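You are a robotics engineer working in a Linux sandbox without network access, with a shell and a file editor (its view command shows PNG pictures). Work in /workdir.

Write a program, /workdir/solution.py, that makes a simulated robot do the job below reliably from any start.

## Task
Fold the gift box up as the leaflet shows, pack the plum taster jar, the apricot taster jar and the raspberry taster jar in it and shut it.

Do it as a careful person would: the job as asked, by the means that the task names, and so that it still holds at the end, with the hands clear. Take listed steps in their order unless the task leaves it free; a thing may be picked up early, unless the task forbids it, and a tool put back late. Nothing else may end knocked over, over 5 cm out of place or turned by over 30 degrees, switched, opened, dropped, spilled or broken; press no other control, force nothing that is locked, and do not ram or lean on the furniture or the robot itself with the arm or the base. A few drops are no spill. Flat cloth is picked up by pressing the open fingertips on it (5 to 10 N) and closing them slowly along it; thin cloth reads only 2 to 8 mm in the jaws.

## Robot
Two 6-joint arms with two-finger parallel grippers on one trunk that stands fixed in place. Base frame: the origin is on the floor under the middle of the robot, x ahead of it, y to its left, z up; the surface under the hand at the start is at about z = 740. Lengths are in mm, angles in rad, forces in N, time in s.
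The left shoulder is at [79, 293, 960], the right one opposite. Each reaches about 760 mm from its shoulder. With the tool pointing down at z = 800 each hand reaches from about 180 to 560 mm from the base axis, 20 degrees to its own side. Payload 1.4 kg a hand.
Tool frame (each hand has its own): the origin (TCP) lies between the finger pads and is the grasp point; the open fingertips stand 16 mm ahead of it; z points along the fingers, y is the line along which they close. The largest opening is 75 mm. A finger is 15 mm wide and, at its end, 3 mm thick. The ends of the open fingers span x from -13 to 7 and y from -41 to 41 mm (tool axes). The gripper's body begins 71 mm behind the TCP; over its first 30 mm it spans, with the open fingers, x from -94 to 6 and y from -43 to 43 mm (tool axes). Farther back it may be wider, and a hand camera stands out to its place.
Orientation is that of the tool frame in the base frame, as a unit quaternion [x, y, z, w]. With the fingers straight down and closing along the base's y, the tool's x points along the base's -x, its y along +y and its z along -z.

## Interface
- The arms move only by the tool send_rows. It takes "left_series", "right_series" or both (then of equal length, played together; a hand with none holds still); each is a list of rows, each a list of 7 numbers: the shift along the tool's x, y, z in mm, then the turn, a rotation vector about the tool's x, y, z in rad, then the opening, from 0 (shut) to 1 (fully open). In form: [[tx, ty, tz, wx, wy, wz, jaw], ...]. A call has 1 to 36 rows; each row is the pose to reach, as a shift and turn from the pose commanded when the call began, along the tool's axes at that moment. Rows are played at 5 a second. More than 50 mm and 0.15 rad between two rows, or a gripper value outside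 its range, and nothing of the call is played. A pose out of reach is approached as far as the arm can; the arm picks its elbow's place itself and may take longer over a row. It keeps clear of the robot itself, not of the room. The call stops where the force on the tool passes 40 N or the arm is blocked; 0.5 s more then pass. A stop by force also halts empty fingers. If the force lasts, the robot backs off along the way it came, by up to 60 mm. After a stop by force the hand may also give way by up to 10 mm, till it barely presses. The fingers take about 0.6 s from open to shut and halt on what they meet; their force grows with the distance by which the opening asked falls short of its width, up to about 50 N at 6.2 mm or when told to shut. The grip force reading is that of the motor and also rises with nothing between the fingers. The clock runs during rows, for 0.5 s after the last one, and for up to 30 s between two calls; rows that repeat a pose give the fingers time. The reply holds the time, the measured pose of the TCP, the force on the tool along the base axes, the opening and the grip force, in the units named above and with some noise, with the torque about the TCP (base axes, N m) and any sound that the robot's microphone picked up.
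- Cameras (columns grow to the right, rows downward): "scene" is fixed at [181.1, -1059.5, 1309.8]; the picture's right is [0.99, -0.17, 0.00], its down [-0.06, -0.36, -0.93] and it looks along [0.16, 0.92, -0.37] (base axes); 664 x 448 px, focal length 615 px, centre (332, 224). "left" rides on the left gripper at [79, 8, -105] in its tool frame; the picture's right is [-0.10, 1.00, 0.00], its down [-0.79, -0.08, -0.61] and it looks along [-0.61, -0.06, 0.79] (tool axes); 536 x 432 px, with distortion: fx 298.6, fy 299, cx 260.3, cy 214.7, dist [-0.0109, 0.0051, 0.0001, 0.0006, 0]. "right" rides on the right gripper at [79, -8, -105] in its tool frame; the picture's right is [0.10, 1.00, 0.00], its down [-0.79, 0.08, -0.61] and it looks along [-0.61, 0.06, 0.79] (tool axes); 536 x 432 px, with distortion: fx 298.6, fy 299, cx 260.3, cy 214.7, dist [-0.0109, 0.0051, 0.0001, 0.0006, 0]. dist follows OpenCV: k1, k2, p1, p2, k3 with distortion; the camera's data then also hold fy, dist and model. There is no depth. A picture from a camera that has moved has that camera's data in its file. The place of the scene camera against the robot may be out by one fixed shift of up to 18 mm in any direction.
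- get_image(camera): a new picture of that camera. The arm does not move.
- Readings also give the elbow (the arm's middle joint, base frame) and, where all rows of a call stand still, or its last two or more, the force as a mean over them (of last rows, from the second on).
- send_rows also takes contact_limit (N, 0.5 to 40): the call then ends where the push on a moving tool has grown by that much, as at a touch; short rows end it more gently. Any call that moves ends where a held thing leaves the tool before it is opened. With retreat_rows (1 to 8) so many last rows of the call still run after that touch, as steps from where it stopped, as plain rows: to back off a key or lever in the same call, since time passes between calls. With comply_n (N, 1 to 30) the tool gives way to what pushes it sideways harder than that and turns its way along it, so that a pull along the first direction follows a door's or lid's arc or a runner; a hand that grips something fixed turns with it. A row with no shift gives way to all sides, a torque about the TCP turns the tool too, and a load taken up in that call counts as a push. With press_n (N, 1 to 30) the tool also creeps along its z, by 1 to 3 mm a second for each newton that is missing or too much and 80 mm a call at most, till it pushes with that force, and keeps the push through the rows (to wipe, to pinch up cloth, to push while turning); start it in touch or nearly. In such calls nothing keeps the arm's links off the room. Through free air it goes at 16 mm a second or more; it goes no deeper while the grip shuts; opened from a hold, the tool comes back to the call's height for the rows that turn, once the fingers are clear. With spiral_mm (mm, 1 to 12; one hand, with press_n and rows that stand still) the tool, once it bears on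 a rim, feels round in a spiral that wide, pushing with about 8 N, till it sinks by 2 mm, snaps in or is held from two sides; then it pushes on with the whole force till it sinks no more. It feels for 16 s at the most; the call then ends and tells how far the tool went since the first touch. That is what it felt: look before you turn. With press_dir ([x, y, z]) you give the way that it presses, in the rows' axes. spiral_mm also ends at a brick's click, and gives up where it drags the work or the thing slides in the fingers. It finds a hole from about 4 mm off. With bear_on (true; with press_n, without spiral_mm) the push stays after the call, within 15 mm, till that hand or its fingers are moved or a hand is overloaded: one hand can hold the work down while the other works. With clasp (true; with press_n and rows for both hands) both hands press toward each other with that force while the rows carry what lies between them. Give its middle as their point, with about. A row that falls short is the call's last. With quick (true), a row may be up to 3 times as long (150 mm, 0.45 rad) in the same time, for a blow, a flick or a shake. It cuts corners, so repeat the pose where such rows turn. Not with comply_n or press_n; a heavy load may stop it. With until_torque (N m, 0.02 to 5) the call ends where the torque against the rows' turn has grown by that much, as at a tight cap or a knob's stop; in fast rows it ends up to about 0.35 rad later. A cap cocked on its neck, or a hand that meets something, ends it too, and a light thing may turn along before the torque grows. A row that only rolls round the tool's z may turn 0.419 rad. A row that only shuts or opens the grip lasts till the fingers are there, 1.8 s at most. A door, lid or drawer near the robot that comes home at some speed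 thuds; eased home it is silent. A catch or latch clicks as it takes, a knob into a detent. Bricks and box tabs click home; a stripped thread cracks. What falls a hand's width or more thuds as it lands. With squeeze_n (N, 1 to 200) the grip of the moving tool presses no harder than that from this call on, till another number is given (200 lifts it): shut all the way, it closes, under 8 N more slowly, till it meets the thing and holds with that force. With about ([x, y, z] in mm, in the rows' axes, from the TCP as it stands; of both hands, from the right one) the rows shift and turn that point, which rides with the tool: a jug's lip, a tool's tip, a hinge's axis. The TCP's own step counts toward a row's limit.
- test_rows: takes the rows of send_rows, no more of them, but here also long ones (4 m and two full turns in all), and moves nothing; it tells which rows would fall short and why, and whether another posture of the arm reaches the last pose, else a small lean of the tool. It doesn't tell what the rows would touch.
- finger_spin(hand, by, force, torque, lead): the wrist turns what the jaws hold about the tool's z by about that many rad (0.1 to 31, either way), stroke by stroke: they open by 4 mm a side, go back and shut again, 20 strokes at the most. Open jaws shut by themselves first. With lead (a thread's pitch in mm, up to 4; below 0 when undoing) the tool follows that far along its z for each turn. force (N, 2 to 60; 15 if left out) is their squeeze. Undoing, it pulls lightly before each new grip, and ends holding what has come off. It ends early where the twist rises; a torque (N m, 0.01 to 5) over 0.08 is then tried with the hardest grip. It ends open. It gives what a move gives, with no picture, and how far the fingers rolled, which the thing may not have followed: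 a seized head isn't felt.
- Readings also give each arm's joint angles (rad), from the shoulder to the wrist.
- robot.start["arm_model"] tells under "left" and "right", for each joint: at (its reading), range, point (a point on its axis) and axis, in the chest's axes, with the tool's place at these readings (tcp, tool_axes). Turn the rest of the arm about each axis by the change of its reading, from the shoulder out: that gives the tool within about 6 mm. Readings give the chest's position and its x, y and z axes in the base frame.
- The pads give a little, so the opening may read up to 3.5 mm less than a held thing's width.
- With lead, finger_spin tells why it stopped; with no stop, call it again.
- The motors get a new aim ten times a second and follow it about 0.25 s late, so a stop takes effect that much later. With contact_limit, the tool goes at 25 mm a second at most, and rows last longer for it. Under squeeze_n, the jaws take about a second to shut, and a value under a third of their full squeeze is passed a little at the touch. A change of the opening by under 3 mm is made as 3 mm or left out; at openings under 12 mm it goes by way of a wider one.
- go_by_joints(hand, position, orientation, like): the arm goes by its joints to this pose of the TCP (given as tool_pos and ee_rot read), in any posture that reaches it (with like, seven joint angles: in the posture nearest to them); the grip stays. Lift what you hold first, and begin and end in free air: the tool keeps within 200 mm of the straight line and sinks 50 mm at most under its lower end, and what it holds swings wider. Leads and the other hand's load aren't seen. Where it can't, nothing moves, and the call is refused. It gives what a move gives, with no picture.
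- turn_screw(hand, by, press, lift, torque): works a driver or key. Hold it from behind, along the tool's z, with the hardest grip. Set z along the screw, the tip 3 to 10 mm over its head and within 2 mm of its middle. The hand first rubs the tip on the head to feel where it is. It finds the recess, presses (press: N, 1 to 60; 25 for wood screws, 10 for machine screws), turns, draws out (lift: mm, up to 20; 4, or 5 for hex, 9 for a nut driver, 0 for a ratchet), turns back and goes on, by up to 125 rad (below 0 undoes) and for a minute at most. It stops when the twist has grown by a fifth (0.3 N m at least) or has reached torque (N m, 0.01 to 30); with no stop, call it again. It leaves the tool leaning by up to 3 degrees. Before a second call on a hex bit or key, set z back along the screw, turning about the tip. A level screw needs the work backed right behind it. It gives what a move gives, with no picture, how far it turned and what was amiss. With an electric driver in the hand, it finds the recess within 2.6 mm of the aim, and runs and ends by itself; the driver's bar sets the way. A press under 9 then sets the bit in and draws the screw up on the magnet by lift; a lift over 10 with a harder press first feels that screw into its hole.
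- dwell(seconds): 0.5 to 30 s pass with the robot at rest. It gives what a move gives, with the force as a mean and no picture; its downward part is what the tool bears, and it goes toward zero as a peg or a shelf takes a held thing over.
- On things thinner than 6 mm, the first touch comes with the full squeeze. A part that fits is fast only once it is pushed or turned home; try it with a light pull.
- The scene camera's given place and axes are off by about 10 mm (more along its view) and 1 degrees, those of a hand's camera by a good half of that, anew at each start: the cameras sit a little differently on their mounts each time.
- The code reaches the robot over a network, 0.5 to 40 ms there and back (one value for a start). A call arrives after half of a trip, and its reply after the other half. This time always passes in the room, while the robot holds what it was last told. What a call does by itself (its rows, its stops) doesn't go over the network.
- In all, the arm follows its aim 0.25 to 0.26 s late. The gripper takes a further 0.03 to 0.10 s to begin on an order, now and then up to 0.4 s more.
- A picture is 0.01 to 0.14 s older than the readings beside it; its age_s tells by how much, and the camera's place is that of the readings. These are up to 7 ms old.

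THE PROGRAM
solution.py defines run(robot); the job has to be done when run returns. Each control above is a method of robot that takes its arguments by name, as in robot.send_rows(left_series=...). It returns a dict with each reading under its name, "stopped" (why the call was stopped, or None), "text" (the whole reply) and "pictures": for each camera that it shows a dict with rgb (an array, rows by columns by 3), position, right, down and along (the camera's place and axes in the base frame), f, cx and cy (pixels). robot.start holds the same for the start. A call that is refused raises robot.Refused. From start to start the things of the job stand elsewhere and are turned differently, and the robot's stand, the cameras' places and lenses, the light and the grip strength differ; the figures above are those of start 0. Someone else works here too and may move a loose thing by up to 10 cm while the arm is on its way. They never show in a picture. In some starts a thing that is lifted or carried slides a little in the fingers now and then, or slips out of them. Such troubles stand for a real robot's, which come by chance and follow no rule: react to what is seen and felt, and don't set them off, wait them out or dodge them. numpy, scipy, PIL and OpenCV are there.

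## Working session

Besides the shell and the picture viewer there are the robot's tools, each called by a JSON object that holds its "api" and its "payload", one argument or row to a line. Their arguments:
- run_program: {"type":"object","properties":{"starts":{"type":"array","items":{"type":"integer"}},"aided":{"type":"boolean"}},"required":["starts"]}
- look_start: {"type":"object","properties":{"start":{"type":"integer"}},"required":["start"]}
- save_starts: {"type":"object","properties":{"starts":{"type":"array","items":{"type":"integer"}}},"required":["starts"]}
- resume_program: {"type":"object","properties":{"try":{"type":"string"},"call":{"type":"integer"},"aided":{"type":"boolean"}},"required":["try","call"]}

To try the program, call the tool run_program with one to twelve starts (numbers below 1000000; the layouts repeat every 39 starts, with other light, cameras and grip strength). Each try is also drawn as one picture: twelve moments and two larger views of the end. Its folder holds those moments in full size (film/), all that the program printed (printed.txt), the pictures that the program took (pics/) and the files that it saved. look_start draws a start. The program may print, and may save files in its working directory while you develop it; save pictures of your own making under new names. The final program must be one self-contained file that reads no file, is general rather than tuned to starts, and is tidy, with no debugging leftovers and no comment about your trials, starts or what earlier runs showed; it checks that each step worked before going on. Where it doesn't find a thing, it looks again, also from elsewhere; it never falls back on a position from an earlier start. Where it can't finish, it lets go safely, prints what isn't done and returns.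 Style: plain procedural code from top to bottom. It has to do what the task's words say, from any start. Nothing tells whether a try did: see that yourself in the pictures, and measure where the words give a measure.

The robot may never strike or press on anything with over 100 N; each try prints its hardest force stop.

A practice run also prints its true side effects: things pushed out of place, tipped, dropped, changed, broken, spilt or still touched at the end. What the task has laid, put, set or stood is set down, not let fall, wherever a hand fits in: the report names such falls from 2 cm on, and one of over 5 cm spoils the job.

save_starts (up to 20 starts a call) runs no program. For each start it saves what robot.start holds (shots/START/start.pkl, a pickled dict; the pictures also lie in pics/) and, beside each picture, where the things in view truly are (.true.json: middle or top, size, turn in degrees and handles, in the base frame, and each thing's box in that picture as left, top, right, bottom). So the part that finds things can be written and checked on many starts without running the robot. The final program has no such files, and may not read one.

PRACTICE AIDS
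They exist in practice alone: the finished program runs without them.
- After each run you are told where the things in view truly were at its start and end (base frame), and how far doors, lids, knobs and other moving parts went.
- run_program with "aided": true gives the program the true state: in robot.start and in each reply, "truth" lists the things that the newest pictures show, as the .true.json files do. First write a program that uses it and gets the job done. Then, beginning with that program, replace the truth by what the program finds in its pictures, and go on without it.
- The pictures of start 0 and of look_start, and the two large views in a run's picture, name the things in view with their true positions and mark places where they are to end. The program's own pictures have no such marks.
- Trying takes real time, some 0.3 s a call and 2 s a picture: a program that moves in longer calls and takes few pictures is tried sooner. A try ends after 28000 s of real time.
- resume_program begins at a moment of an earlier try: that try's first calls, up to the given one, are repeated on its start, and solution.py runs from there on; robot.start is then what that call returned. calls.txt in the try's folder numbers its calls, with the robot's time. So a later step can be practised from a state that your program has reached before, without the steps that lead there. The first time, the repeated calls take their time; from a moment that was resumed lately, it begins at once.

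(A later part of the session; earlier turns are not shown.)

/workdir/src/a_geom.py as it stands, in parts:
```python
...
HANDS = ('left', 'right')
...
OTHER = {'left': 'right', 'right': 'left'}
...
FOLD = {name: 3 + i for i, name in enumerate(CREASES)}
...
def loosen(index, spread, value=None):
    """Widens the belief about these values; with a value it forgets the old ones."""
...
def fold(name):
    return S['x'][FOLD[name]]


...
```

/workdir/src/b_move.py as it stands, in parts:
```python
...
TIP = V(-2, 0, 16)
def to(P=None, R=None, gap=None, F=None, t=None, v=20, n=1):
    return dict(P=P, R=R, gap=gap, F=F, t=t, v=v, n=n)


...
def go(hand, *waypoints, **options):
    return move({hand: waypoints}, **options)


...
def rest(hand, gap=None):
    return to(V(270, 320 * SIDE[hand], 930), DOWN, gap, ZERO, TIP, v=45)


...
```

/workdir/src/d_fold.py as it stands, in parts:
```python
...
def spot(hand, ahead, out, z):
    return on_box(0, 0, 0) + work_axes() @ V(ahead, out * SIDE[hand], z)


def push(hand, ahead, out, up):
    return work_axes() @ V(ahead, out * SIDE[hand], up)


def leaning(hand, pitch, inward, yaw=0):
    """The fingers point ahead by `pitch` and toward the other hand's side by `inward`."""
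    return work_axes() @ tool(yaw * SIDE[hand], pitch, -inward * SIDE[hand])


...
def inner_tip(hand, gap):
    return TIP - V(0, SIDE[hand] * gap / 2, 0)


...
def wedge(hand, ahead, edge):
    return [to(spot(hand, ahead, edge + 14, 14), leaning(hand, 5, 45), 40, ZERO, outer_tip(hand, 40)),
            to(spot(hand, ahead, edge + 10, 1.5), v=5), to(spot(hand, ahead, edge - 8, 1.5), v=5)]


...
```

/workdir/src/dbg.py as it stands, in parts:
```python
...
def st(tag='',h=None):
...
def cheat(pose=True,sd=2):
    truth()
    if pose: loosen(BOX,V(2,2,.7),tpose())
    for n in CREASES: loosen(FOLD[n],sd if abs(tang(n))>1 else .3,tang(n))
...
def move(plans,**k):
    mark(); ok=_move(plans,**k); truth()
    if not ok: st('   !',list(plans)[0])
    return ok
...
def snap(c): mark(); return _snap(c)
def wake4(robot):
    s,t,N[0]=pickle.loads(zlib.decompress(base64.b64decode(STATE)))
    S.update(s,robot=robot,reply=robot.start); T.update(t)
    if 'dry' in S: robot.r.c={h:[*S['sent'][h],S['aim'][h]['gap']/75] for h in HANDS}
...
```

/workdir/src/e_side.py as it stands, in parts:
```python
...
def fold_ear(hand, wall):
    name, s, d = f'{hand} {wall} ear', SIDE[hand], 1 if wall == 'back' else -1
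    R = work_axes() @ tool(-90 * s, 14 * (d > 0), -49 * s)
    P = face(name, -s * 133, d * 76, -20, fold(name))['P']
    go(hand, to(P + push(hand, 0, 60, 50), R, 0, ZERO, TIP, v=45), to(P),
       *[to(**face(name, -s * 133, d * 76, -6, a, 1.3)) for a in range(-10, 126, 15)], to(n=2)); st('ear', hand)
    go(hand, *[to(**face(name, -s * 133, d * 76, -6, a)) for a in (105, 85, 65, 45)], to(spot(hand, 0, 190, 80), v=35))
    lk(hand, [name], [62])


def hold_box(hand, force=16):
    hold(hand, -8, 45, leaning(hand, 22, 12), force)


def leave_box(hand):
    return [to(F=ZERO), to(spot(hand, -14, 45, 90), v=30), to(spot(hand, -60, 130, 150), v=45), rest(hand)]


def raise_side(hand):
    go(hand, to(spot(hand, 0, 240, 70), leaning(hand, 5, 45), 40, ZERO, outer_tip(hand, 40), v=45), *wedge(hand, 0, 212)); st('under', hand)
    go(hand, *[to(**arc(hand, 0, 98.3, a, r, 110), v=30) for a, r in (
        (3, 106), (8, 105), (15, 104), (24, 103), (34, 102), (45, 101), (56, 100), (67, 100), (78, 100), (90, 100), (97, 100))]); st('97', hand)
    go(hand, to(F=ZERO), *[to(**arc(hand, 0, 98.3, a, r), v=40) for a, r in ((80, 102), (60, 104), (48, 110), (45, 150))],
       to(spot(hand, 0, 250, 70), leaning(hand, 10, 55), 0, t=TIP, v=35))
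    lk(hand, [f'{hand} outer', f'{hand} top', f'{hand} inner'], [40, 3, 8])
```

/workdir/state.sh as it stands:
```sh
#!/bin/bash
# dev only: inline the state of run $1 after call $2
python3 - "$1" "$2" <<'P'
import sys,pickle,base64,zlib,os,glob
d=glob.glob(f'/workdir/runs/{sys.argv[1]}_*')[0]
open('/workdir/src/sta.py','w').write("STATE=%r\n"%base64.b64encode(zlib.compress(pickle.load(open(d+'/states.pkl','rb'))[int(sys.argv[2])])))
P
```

View /tmp/a.jpg

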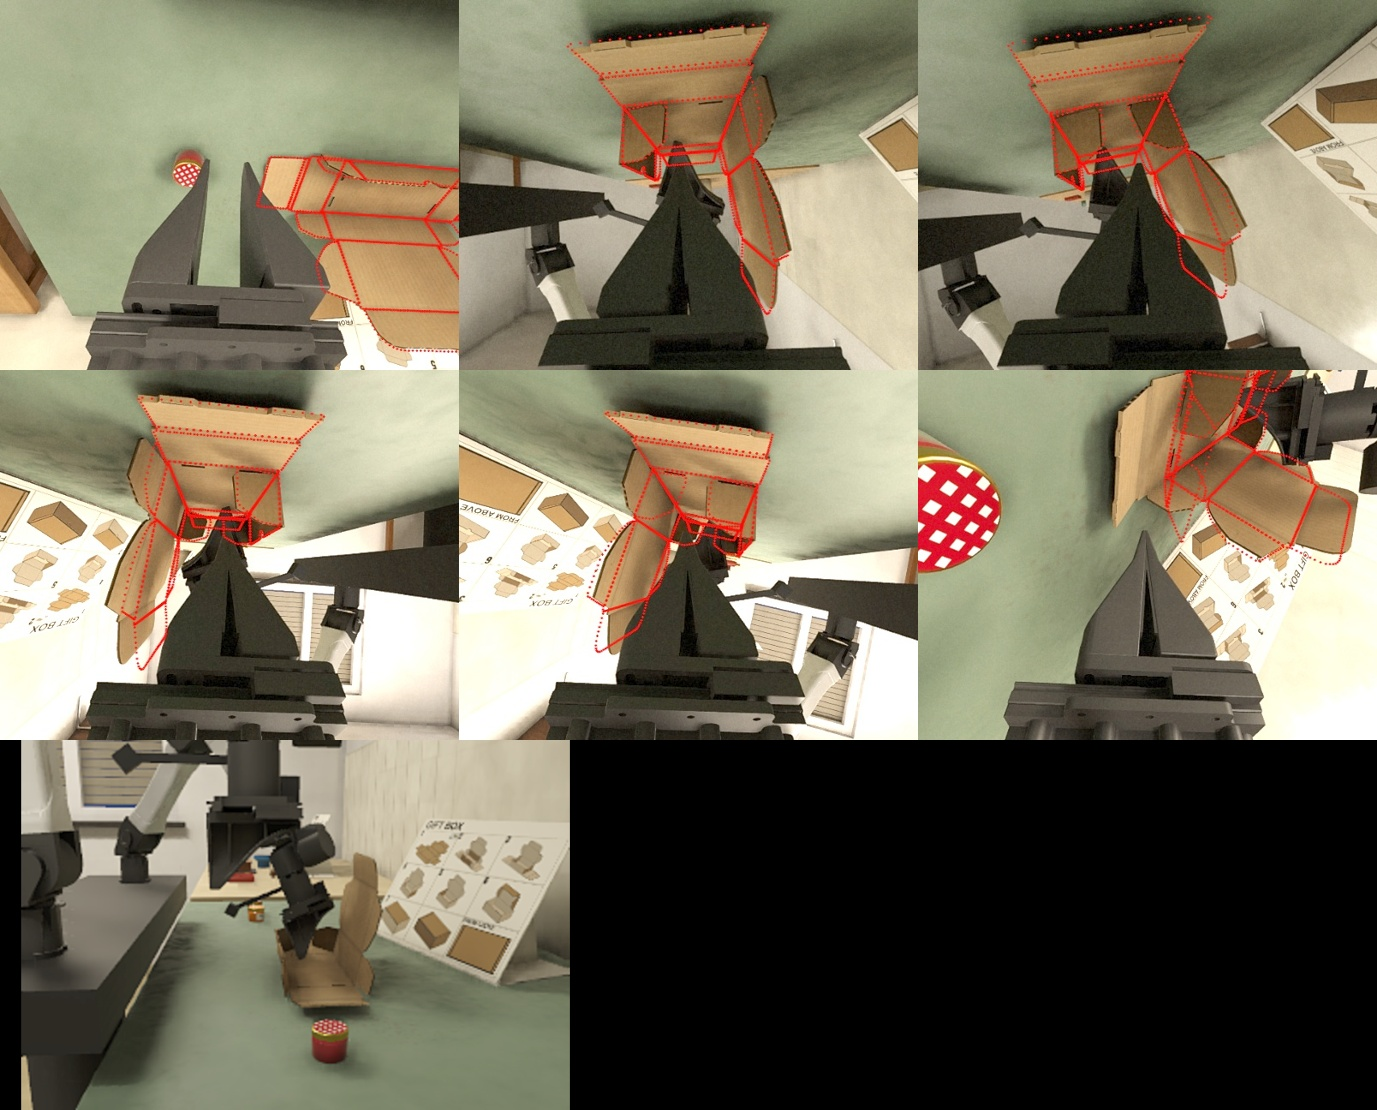

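```bash
cd /workdir
python3 - <<'E'
s=open('/workdir/src/dbg.py').read()
s+='''
CHEAT=[0]
_lk=lk
def lk(h,*a,**k):
    if not CHEAT[0]: return _lk(h,*a,**k)
    if 'dry' in S:
        for n,g in zip(*a[:2]): loosen(FOLD[n],1,g)
        return
    snap(h); snap('scene'); cheat(); st('seen')
'''
open('/workdir/src/dbg.py','w').write(s)
s=open('/workdir/src/e_side.py').read()
s=s.replace("d * 76, -20, fold(name))","d * 76, -22, fold(name))")
s=s.replace("*wedge(hand, 0, 212))","*wedge(hand, 0, 204))")
s=s.replace("(3, 106), (8, 105), (15, 104), (24, 103), (34, 102), (45, 101), (56, 100), (67, 100), (78, 100), (90, 100), (97, 100)","(3, 97), (8, 96), (15, 95), (24, 94), (34, 93), (45, 92), (56, 92), (67, 92), (78, 92), (90, 92)")
s=s.replace("((80, 102), (60, 104), (48, 110), (45, 150))","((75, 96), (60, 102), (48, 110), (45, 150))")
open('/workdir/src/e_side.py','w').write(s)
E
cat > src/x5.py <<'E'
def job(robot):
    wake4(robot); CHEAT[0]=1; snap('scene'); cheat(); go('right',rest('right'))
    for h in HANDS:
        o=OTHER[h]
        hold_box(o)
        fold_ear(h,'front'); fold_ear(h,'back')
        if h=='left': move({o:leave_box(o),h:[rest(h)]})
    raise_side('right')
    h='right'; o='left'; pitch=22
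    A=lambda x,z,gap,lean,fx=0,fz=0,**k:to(spot(h,-3,x,z),leaning(h,pitch,lean),gap,push(h,0,fx,fz),inner_tip(h,gap),**k)
    go(h,A(180,35,0,58,v=30),A(168,46,0,58),A(157,66,0,52,-.7,.7),A(141,84,0,45,-.9,.5),A(122,95,20,35,-1,.2),A(103,99,50,22,-1.2,0)); st('90',h); snap('scene')
    go(h,A(86,97,54,16,-1.5,-.5),A(72,90,54,12,-1.5,-1.2),A(62,78,54,8,-1,-2)); st('a',h); snap('scene')
    go(h,A(57,62,54,4,0,-2.5),A(57,46,52,2,.5,-3)); st('b',h); snap('scene'); snap(h)
    go(h,A(62,32,46,0,1,-3),A(72,24,34,0,0,-3)); st('c',h); snap('scene'); snap(h)
    go(h,A(82,20,22,0,0,-3),A(88,18,14,0),to(n=2),squeeze_n=25); st('d',h); snap('scene'); snap(h)
    go(h,to(spot(h,-3,95,18),gap=0,t=TIP),to(n=4),squeeze_n=40); st('e',h); snap('scene'); snap(h)
E
./state.sh 041 100; ./mk2 d_fold e_side dbg sta x5; python3 dry2.py 10 | cut -c1-200
```

```text
   !! [('job', 852), ('hold_box', 714), ('hold', 592)] {'right body': -3.39} 
   !! [('job', 853), ('fold_ear', 707), ('f', 747)] {'right body': -3.39} 
   !! [('job', 853), ('fold_ear', 709), ('f', 747)] {'right body': -3.39} 
   !! [('job', 853), ('fold_ear', 707), ('f', 747)] {'right body': -3.39} 
   !! [('job', 853), ('fold_ear', 709), ('f', 747)] {'right body': -3.39} 
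   !! [('job', 854), ('f', 747)] {'right body': 7.73} 
time 63
```

{"api": "resume_program", "payload": {
  "try": "041_start10",
  "call": 100,
  "aided": true
}}

```text
start 10: the program ran to its end; ended at 286 s after 42 calls; force stops 0; side effects: gift box is still touched; gift box right side is still touched; gift box right inner is still touched; picture: runs/042_start10/film.png
truly, at the start (base frame, mm): gift box middle [369.0, -13.0, 741.0], turned -93.0 degrees; plum taster jar middle [291.0, 211.0, 758.0], turned 40.0 degrees; gift box inside top [373.0, -13.0, 743.0], turned -93.0 degrees; apricot taster jar middle [475.0, 266.0, 758.0], turned 54.0 degrees; raspberry taster jar middle [398.0, -356.0, 758.0], turned 122.0 degrees; gift box right wall top middle [360.0, -169.0, 741.0], turned to 0.0 degrees (shut 90.0, open 0.0); gift box right inner wall middle [358.0, -199.0, 741.0], turned to 0.0 degrees (shut 90.0, open 0.0); gift box left inner wall middle [381.0, 174.0, 741.0], turned to 0.0 degrees (shut 90.0, open 0.0); gift box right outer wall middle [362.0, -138.0, 741.0], turned to -0.0 degrees (shut 90.0, open 0.0); gift box left wall top middle [379.0, 144.0, 741.0], turned to 0.0 degrees (shut 90.0, open 0.0); gift box left outer wall middle [377.0, 113.0, 741.0], turned to -0.0 degrees (shut 90.0, open 0.0); gift box right front ear middle [282.0, -126.0, 741.0], turned to -0.0 degrees (shut 90.0, open 0.0); gift box left front ear middle [297.0, 111.0, 741.0], turned to -0.0 degrees (shut 90.0, open 0.0); gift box right back ear middle [442.0, -136.0, 741.0], turned to 0.0 degrees (shut 90.0, open 0.0); gift box left back ear middle [457.0, 101.0, 741.0], turned to 0.0 degrees (shut 90.0, open 0.0); gift box right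 lid wing middle [525.0, -129.0, 741.0], turned to 0.0 degrees (shut 90.0, open 0.0)
truly, at the end (base frame, mm): gift box middle [431.0, -30.0, 741.0], turned -92.0 degrees; plum taster jar middle [340.0, 496.0, 758.0], turned 40.0 degrees; gift box inside top [435.0, -30.0, 743.0], turned -92.0 degrees; apricot taster jar middle [341.0, 400.0, 758.0], turned 54.0 degrees; raspberry taster jar middle [398.0, -356.0, 758.0], turned 122.0 degrees; gift box right inner wall middle [428.0, -108.0, 783.0], turned to 115.2 degrees (shut 90.0, open 0.0); gift box right wall top middle [427.0, -127.0, 800.0], turned to 22.8 degrees (shut 90.0, open 0.0); gift box right outer wall middle [427.0, -128.0, 769.0], turned to 89.6 degrees (shut 90.0, open 0.0); gift box right front ear middle [387.0, -123.0, 774.0], turned to 89.4 degrees (shut 90.0, open 0.0); gift box right back ear middle [469.0, -127.0, 775.0], turned to 89.3 degrees (shut 90.0, open 0.0); gift box left front ear middle [393.0, 78.0, 773.0], turned to 63.2 degrees (shut 90.0, open 0.0); gift box front wall middle [368.0, -27.0, 767.0], turned to 70.4 degrees (shut 90.0, open 0.0); gift box left outer wall middle [436.0, 96.0, 742.0], turned to 0.3 degrees (shut 90.0, open 0.0); gift box left back ear middle [480.0, 74.0, 774.0], turned to 62.1 degrees (shut 90.0, open 0.0); gift box back wall middle [496.0, -32.0, 767.0], turned to 67.9 degrees (shut 90.0, open 0.0); gift box left wall top middle [438.0, 127.0, 742.0], turned to 0.9 degrees (shut 90.0, open 0.0)
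truly, parts that move: gift box right wall top turns from 90 (shut) to 0 (open) degrees: 0 at the start, 0 to 22.8 on the way, 22.8 at the end; gift box right inner wall turns from 90 (shut) to 0 (open) degrees: 0 at the start, 0 to 119.3 on the way, 115.2 at the end; gift box left inner wall turns from 90 (shut) to 0 (open) degrees: 0 at the start, 0 to 38.9 on the way, 13.6 at the end; gift box right outer wall turns from 90 (shut) to 0 (open) degrees: -0 at the start, -0.2 to 90 on the way, 89.6 at the end; gift box left wall top turns from 90 (shut) to 0 (open) degrees: 0 at the start, 0 to 9.9 on the way, 0.9 at the end; gift box left outer wall turns from 90 (shut) to 0 (open) degrees: -0 at the start, -0.2 to 0.4 on the way, 0.3 at the end; gift box right front ear turns from 90 (shut) to 0 (open) degrees: -0 at the start, -10.4 to 120.4 on the way, 89.4 at the end; gift box left front ear turns from 90 (shut) to 0 (open) degrees: -0 at the start, -10.4 to 125 on the way, 63.2 at the end
=76(80) tuck?17 lfe=63 lbe=123(-13) li=14 rfe=-10 rbe=-12 ri?16
#111 seen box[431. -30. -93.] t0 de[0. 0. 0.] front=80 back=77 tuck?17 lfe=63 lbe=62 li=14 rfe=-10 rbe=-12 ri?16
#114 ear tip[ 78.3 -28.4  25.9] err[-0.8 -5.6 -3.5] rot[-1.3  0.2  0.1] op0.0 box[431. -30. -93.] t0 de[0. 0. 0.] front=80 back=77 tuck?17 lfe=63 lbe=62 li?14 rfe=120(-10) rbe=-12 ri=16
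#117 seen box[431. -30. -93.] t0 de[0. 0. 0.] front=80 back=77 tuck?17 lfe=63 lbe=62 li?14 rfe=61 rbe?-12 ri=16
#118 ear tip[77.8 27.9 32.8] err[-1.4  3.4  1.7] rot[0.7 0.1 0.4] op0.0 box[431. -30. -92.] t0 de[ 0.  0. -1.] front=80 back=78 tuck?17 lfe=63 lbe=62 li?14 rfe=61 rbe=116(-12) ri=16
#121 seen box[431. -30. -92.] t0 de[0. 0. 0.] front=80 back=78 tuck?17 lfe=63 lbe=62 li?14 rfe=61 rbe=59 ri=16
#122 under tip[197.6   1.3   2.3] err[1.6 1.3 0.8] rot[ 0.1 -0.5 -0.1] op40.5 box[431. -30. -92.] t0 de[0. 0. 0.] front=80 back=78 tuck?17 lfe=63 lbe=62 li?14 rfe=61 rbe=59 ri=16
#123 97 tip[97.6 -0.6 92.7] err[-2.2 -0.6 -0.8] rot[-0.1  0.4  0.3] op40.5 box[431. -30. -92.] t0 de[0. 0. 0.] front=71(80) back=69(78) tuck?17 lfe=63 lbe=62 li?14 rfe=82(61) rbe=81(59) ro=72(0) rt=10(1) ri=33(16)
#126 seen box[431. -30. -92.] t0 de[0. 0. 0.] front=71 back=69 tuck?17 lfe=63 lbe=62 li=14 rfe?82 rbe?81 ro?72 ri=18
#127 90 tip[ 99.6  -1.9 101.6] err[-3.4  1.1  2.6] rot[0.2 0.8 0.3] op50.3 box[431. -30. -92.] t0 de[0. 0. 0.] front=70 back=67 tuck?17 lfe=63 lbe=62 li?14 rfe=83 rbe?81 ro=74 rt=8(1) ri=30(18)
#129 a tip[58.  -1.8 81.5] err[-4.   1.2  3.5] rot[0.6 1.3 0.1] op54.2 box[431. -30. -92.] t0 de[0. 0. 0.] front=70 back=67 tuck?17 lfe=63 lbe=62 li?14 rfe=89(82) rbe=90(81) ro=90(72) rt=15(1) ri=52(18)
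#131 b tip[59.7 -2.3 46. ] err[ 2.7  0.7 -0. ] rot[ 0.3 -0.2 -0.5] op51.3 box[431. -30. -92.] t0 de[0. 0. 0.] front=70 back=67 tuck?17 lfe=63 lbe=62 li?14 rfe=89(82) rbe=88(81) ro=88(72) rt=11(1) ri=111(18)
#134 c tip[64.2 -1.  35.9] err[-7.8  2.  11.9] rot[0.6 1.9 0.4] op34.2 box[431. -30. -92.] t0 de[0. 0. 0.] front=70 back=68 tuck?17 lfe=63 lbe=62 li?14 rfe=90(82) rbe=90(81) ro=90(72) rt=14(1) ri=119(18)
#137 d tip[76.4 -0.  35.6] err[-11.6   3.   17.6] rot[0.7 2.7 0.1] op30.1 box[431. -30. -92.] t0 de[0. 0. 0.] front=70 back=68 tuck?17 lfe=63 lbe=62 li?14 rfe=89(82) rbe=89(81) ro=90(72) rt=20(1) ri=117(18)
#140 e tip[83.8 -0.  35.2] err[-11.2   3.   17.2] rot[0.7 2.8 0. ] op29.1 box[431. -30. -92.] t0 de[0. 0. 0.] front=70 back=68 tuck?17 lfe=63 lbe=62 li?14 rfe=89(82) rbe=89(81) ro=90(72) rt=23(1) ri=115(18)
```

```bash
cd /workdir; ls; ls src; wc -l src/*
```

```text
__pycache__
belief.sh
dev
dry.py
dry2.py
ident.pkl
m0.png
m12.png
m24.png
m36.png
mk
mk2
mont.py
pics
runs
shots
solution.py
src
start0
state.sh
summ.py
t.png
a_geom.py
b_move.py
bel.py
c_see.py
d_fold.py
dbg.py
e_side.py
prim.py
sta.py
x1.py
x2.py
x3.py
x4.py
x5.py
x6.py
x7.py
x8.py
   240 src/a_geom.py
   109 src/b_move.py
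     1 src/bel.py
   205 src/c_see.py
   132 src/d_fold.py
   119 src/dbg.py
    41 src/e_side.py
     8 src/prim.py
     1 src/sta.py
    31 src/x1.py
    22 src/x2.py
     4 src/x3.py
    13 src/x4.py
    16 src/x5.py
    11 src/x6.py
     8 src/x7.py
    10 src/x8.py
   971 total
```

```bash
cd /workdir; cat src/a_geom.py src/b_move.py
```

```text
import cv2
import numpy as np
from scipy.spatial.transform import Rotation

HANDS = ('left', 'right')
SIDE = {'left': 1, 'right': -1}
OTHER = {'left': 'right', 'right': 'left'}
TABLE = 740.0
S = {}


# ---------------------------------------------------------------- geometry

def V(*a):
    return np.array(a, float)


def unit(v):
    return v / np.maximum(np.linalg.norm(v, axis=-1, keepdims=True), 1e-9)


def norm(v):
    return float(np.linalg.norm(v))


def sincos(degrees):
    return np.sin(np.radians(degrees)), np.cos(np.radians(degrees))


def wrap(degrees):
    return (degrees + 180) % 360 - 180


def rx(degrees):
    s, c = sincos(degrees)
    return V((1, 0, 0), (0, c, -s), (0, s, c))


def ry(degrees):
    s, c = sincos(degrees)
    return V((c, 0, s), (0, 1, 0), (-s, 0, c))


def rz(degrees):
    s, c = sincos(degrees)
    return V((c, -s, 0), (s, c, 0), (0, 0, 1))


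def turn(vector):
    return cv2.Rodrigues(np.array(vector, float))[0]


def turn_vector(R):
    return Rotation.from_matrix(R).as_rotvec()


ZERO, UP = V(0, 0, 0), V(0, 0, 1)
DOWN = np.diag([-1., 1, -1])


def tool(yaw=0, lean_x=0, lean_y=0):
    """Fingers down, closing along y, turned by yaw; then leaned so that they point toward +x and +y."""
    return rx(lean_y) @ ry(-lean_x) @ rz(yaw) @ DOWN


# ---------------------------------------------------------------- the arms

Q_MIN = V(-2.5, -1.53, 0.55, -1.535, -1.535, -2.059)
Q_MAX = V(2.5, 2.05, 3.054, 1.535, 1.535, 2.059)
STIFFNESS = V(72, 72, 72, 9.6, 9.7, 10)
FRICTION_LAG = V(4, 10, 8, 4, 5, 5) / 1000


def shoulder(hand):
    return V(60, 300 * SIDE[hand], 960)


def chain(hand, q):
    """Tool position and axes, and the joints' places and axes."""
    a = np.degrees(q)
    R1 = rz(a[0])
    R2 = R1 @ ry(a[1])
    R3 = R2 @ ry(a[2] - 90)
    R4 = R3 @ ry(a[3] - 90)
    R5 = R4 @ rx(a[4])
    R6 = R5 @ rz(a[5])
    places = np.cumsum([shoulder(hand), R1 @ [20, 0, 0], R2 @ [0, 0, 264], R3 @ [245, 0, 60],
                        R4 @ [0, 0, -74], ZERO], axis=0)
    axes = V(R1[:, 2], R1[:, 1], R1[:, 1], R1[:, 1], R4[:, 0], R5[:, 2])
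    return places[-1] + R6 @ [-44, 0, -166.3], R6 @ DOWN, places, axes


def jacobian(hand, q, point):
    places, axes = chain(hand, q)[2:]
    return np.cross(axes, point - places).T


def joints_for(hand, p, R):
    """Joint angles for a tool pose; a pose too far away gives the stretched arm."""
    w = p + R @ [-44, 0, -166.3] - shoulder(hand)
    q1 = np.arctan2(w[1], w[0])
    M = rz(-np.degrees(q1)) @ R @ DOWN
    pitch = np.arctan2(M[0, 2], M[2, 2])
    u, v = np.hypot(w[0], w[1]) - 20 + 74 * np.sin(pitch), w[2] + 74 * np.cos(pitch)
    fore = np.hypot(245, 60)
    bend = np.arccos(np.clip((u * u + v * v - 264 ** 2 - fore ** 2) / (2 * 264 * fore), -1, 1))
    q2 = np.arctan2(u, v) - np.arctan2(fore * np.sin(bend), 264 + fore * np.cos(bend))
    q3 = bend + np.arctan2(60, 245)
    return V(q1, q2, q3, pitch + np.pi - q2 - q3, -np.arcsin(np.clip(M[1, 2], -1, 1)), np.arctan2(M[1, 0], M[1, 1]))


def read_pose(hand):
    reply = S['reply']
    return V(*reply[hand + '_tool_pos']), Rotation.from_quat(reply[hand + '_ee_rot']).as_matrix()


def opening(hand):
    return S['reply'][hand + '_opening']


# ---------------------------------------------------------------- the blank

def mirrored(half):
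    return half + [(-x, y) for x, y in half[::-1]]


def make_panels():
    """name: (parent, a point of its crease, the way it extends from there, outline on the flat blank)."""
    notch = [(10.2 * np.cos(a), -108.7 + 10.2 * np.sin(a)) for a in np.radians([75, 45, 20, 0])]
    tuck = [(83.8, 213.7), (83.2, 243), (81.3, 250), (76.5, 257.5), (70, 262), (62, 264)]
    ear = [(94.9, 57.5), (141.5, 57.5), (145.3, 61.3), (145.3, 91.3), (121, 105.5), (94.9, 107.5)]
    wing = [(87.1, 112), (95, 113.3), (102, 116.5), (110, 122.3), (117, 129.5), (126, 142), (133.5, 155.5),
            (133.5, 191.8), (87.1, 208)]
    panels = {'base': (None, (0, 0), (0, 0), mirrored([(98.3, -54), (98.3, 54)])),
              'front': ('base', (0, -54), (0, -1), mirrored(notch + [(94.9, -108.7), (94.9, -54)])),
              'back': ('base', (0, 54), (0, 1), mirrored([(94.9, 54), (94.9, 109)])),
              'lid': ('back', (0, 109), (0, 1), mirrored([(87.1, 109), (87.1, 213.7)])),
              'tuck': ('lid', (0, 213.7), (0, 1), mirrored(tuck))}
    for s, side in ((-1, 'left '), (1, 'right ')):
        for name, parent, crease, outline in [
                ('front ear', 'front', 94.9, [(x, -y) for x, y in ear[::-1]]),
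                ('back ear', 'back', 94.9, ear),
                ('wing', 'lid', 87.1, wing),
                ('outer', 'base', 98.3, [(98.3, -55.3), (153.3, -55.3), (153.3, 55.3), (98.3, 55.3)]),
                ('top', side + 'outer', 153.3, [(153.3, -52), (160.1, -52), (160.1, 52), (153.3, 52)]),
                ('inner', side + 'top', 160.1, [(160.1, -52), (213.2, -48.8), (213.2, 48.8), (160.1, 52)])]:
            panels[side + name] = (parent, (s * crease, 0), (s, 0), [(s * x, y) for x, y in outline[::s]])
    return panels


def along(points, step):
    """Evenly spaced points on a polyline, with their tangents."""
    P, T = [], []
        n = max(1, round(norm(b - a) / step))
        P += [a + (b - a) * (i + .5) / n for i in range(n)]
        T += [unit(b - a)] * n
    return np.array(P), np.array(T)


PANELS = make_panels()
CREASES = list(PANELS)[1:]
OUTLINES = {name: V(*[(x, y, 0) for x, y in panel[3] + panel[3][:1]]) for name, panel in PANELS.items()}
RIMS = {name: along(outline, 5) for name, outline in OUTLINES.items()}


def folded(angles):
    """Turn and shift of every panel, from the flat blank to the box with these crease angles."""
    frames = {'base': (np.eye(3), ZERO)}
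    for name, angle in zip(CREASES, np.radians(angles)):
        parent, (x, y), (dx, dy), _ = PANELS[name]
        R, t = frames[parent]
        M, pivot = turn((dy * angle, -dx * angle, 0)), V(x, y, 1.5)
        frames[name] = (R @ M, t + R @ (pivot - M @ pivot))
    return frames


# ---------------------------------------------------------------- what is believed
# One Gaussian belief holds the box's pose (x, y, yaw), its crease angles, the error of the scene camera's
# pose and, for each arm, its joint offsets, the error of its mount, of its camera's aim and the joints' play.

BOX = np.arange(3)
FOLD = {name: 3 + i for i, name in enumerate(CREASES)}
FOLDS = np.arange(3, 19)
ERRORS = {'scene': np.arange(19, 25), 'left': np.arange(25, 46), 'right': np.arange(46, 67)}
PLAY = V(5, 2, 2, 2, 3, 2) / 1000


def first_belief():
    root = np.zeros((67, 67))
    root[BOX, BOX] = 20, 20, 4
    root[FOLDS, FOLDS] = .3
    root[ERRORS['scene'], ERRORS['scene']] = [12] * 3 + [.015] * 3
    for hand in HANDS:
        e, home = ERRORS[hand], V(330, 200 * SIDE[hand], 900)
        root[e, e] = np.r_[.012, .015, .015, .045, .045, .045, [6] * 3, [.008] * 3, [.012] * 3, PLAY]
        root[np.ix_(e[6:9], e[:6])] = -jacobian(hand, joints_for(hand, home, DOWN), home) @ root[np.ix_(e[:6], e[:6])]
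    S['x'], S['cov'] = np.zeros(67), root @ root.T


def loosen(index, spread, value=None):
    """Widens the belief about these values; with a value it forgets the old ones."""
    if value is not None:
        S['x'][index] = value
        S['cov'][index, :] = 0
        S['cov'][:, index] = 0
    S['cov'][index, index] += np.square(spread)


def true_pose(hand, q, x):
    e = x[ERRORS[hand]]
    p, R = chain(hand, q + e[:6] + e[15:])[:2]
    M = turn(e[9:12])
    return shoulder(hand) + e[6:9] + M @ (p - shoulder(hand)), M @ R


def joints_to_read(hand, p, R):
    e = S['x'][ERRORS[hand]]
    M = turn(e[9:12]).T
    return joints_for(hand, shoulder(hand) + M @ (p - shoulder(hand) - e[6:9]), M @ R) - e[:6] - e[15:]


def hand_pose(hand):
    return true_pose(hand, joints_for(hand, *read_pose(hand)), S['x'])


def fold(name):
    return S['x'][FOLD[name]]


def box_axes():
    return rz(S['x'][2])


def on_box(x, y, z):
    return V(S['x'][0], S['x'][1], TABLE) + box_axes() @ V(x, y, z)


def in_box(point):
    return (point - on_box(0, 0, 0)) @ box_axes()


# ---------------------------------------------------------------- moving
# A waypoint puts the tool's point t at P with the axes R and the jaws' gap, and pushes there with the force F.
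# What it leaves out stays as it is. v is the longest step per row and n the least number of rows.

TIP = V(-2, 0, 16)


def to(P=None, R=None, gap=None, F=None, t=None, v=20, n=1):
    return dict(P=P, R=R, gap=gap, F=F, t=t, v=v, n=n)


def at(hand):
    p, R = hand_pose(hand)
    return p + R @ S['aim'][hand]['t']


def take_up_readings(hand):
    """Makes the hand's present pose its aim, as the robot does after a stop."""
    p, R = hand_pose(hand)
    S['sent'][hand] = read_pose(hand)
    S['lag'][hand] = np.zeros(6)
    S['aim'][hand].update(P=p + R @ S['aim'][hand]['t'], R=R, F=ZERO)


def steps(start, waypoints):
    a, out = dict(start), []
    for w in waypoints:
        if w['t'] is not None:
            a.update(P=a['P'] + a['R'] @ (w['t'] - a['t']), t=w['t'])
        b = {key: a[key] if w[key] is None else w[key] for key in a}
        spin = turn_vector(a['R'].T @ b['R'])
        n = int(np.ceil(max(w['n'], norm(b['P'] - a['P']) / w['v'], norm(spin) / .12, norm(b['F'] - a['F']) / 4) - 1e-6))
        for u in np.arange(1, n + 1) / n:
            out.append({key: a[key] + (b[key] - a[key]) * u for key in ('P', 'gap', 'F', 't')})
            out[-1]['R'] = a['R'] @ turn(spin * u)
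        a = b
    return out


def step_joints(hand, step):
    return joints_to_read(hand, step['P'] - step['R'] @ step['t'], step['R'])


def slack(hand, P, R, t=TIP):
    """How far the joints stay from their limits in this pose (rad)."""
    q = step_joints(hand, dict(P=P, R=R, t=t))
    return min((q - Q_MIN).min(), (Q_MAX - q).min())


def commands(hand, waypoints):
    """The poses to command so that the soft, sticky joints follow the waypoints and press as asked."""
    before, (p0, R0), out = step_joints(hand, S['aim'][hand]), S['sent'][hand], []
    for step in steps(S['aim'][hand], waypoints):
        q = step_joints(hand, step)
        S['lag'][hand] = np.clip(S['lag'][hand] + 3 * (q - before), -FRICTION_LAG, FRICTION_LAG)
        give = jacobian(hand, q, step['P']).T @ step['F'] / 1000 / STIFFNESS
        p, R = chain(hand, np.clip(q + S['lag'][hand] + give, Q_MIN, Q_MAX))[:2]
        spin = turn_vector(R0.T @ R)
        n = int(max(norm(p - p0) / 48, norm(spin) / .145)) + 1
        out += [(p0 + (p - p0) * u, R0 @ turn(spin * u), step['gap']) for u in np.arange(1, n + 1) / n]
        before, p0, R0, S['aim'][hand] = q, p, R, step
    return out


def move(plans, **options):
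    """Plays {hand: waypoints}; tells whether the move ran to its end."""
    paths = {hand: commands(hand, waypoints) for hand, waypoints in plans.items()}
    count = max(len(path) for path in paths.values())
    for first in range(0, count, 36):
        series = {}
        for hand, path in paths.items():
            rows = [path[min(i, len(path) - 1)] for i in range(first, min(first + 36, count))]
            p0, R0 = S['sent'][hand]
            series[hand + '_series'] = [[*map(float, (p - p0) @ R0), *map(float, turn_vector(R0.T @ R)), float(gap / 75)]
                                        for p, R, gap in rows]
            S['sent'][hand] = rows[-1][:2]
        S['reply'] = S['robot'].send_rows(**series, **options)
        if S['reply']['stopped'] or any('out of reach' in key for key in S['reply']):
            for hand in HANDS:
                take_up_readings(hand)
            return False
    return True


def go(hand, *waypoints, **options):
    return move({hand: waypoints}, **options)


def swing(hand, P, R):
    """Goes by the joints through free air, which also sets the commanded pose exactly."""
    aim = dict(S['aim'][hand], P=P, R=R, F=ZERO, t=TIP)
    p, R = chain(hand, step_joints(hand, aim))[:2]
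    S['reply'] = S['robot'].go_by_joints(hand=hand, position=p.tolist(), orientation=Rotation.from_matrix(R).as_quat().tolist())
    S['aim'][hand], S['sent'][hand], S['lag'][hand] = aim, (p, R), np.zeros(6)


def rest(hand, gap=None):
    return to(V(270, 320 * SIDE[hand], 930), DOWN, gap, ZERO, TIP, v=45)


def wake(robot):
    S.update(robot=robot, reply=robot.start, sent={}, lag={}, mount={},
             aim={hand: dict(gap=75., t=TIP) for hand in HANDS})
    first_belief()
    for hand in HANDS:
        take_up_readings(hand)
        S['mount'][hand] = fit_mount(robot.start['pictures'][hand], *read_pose(hand), opening(hand))
```

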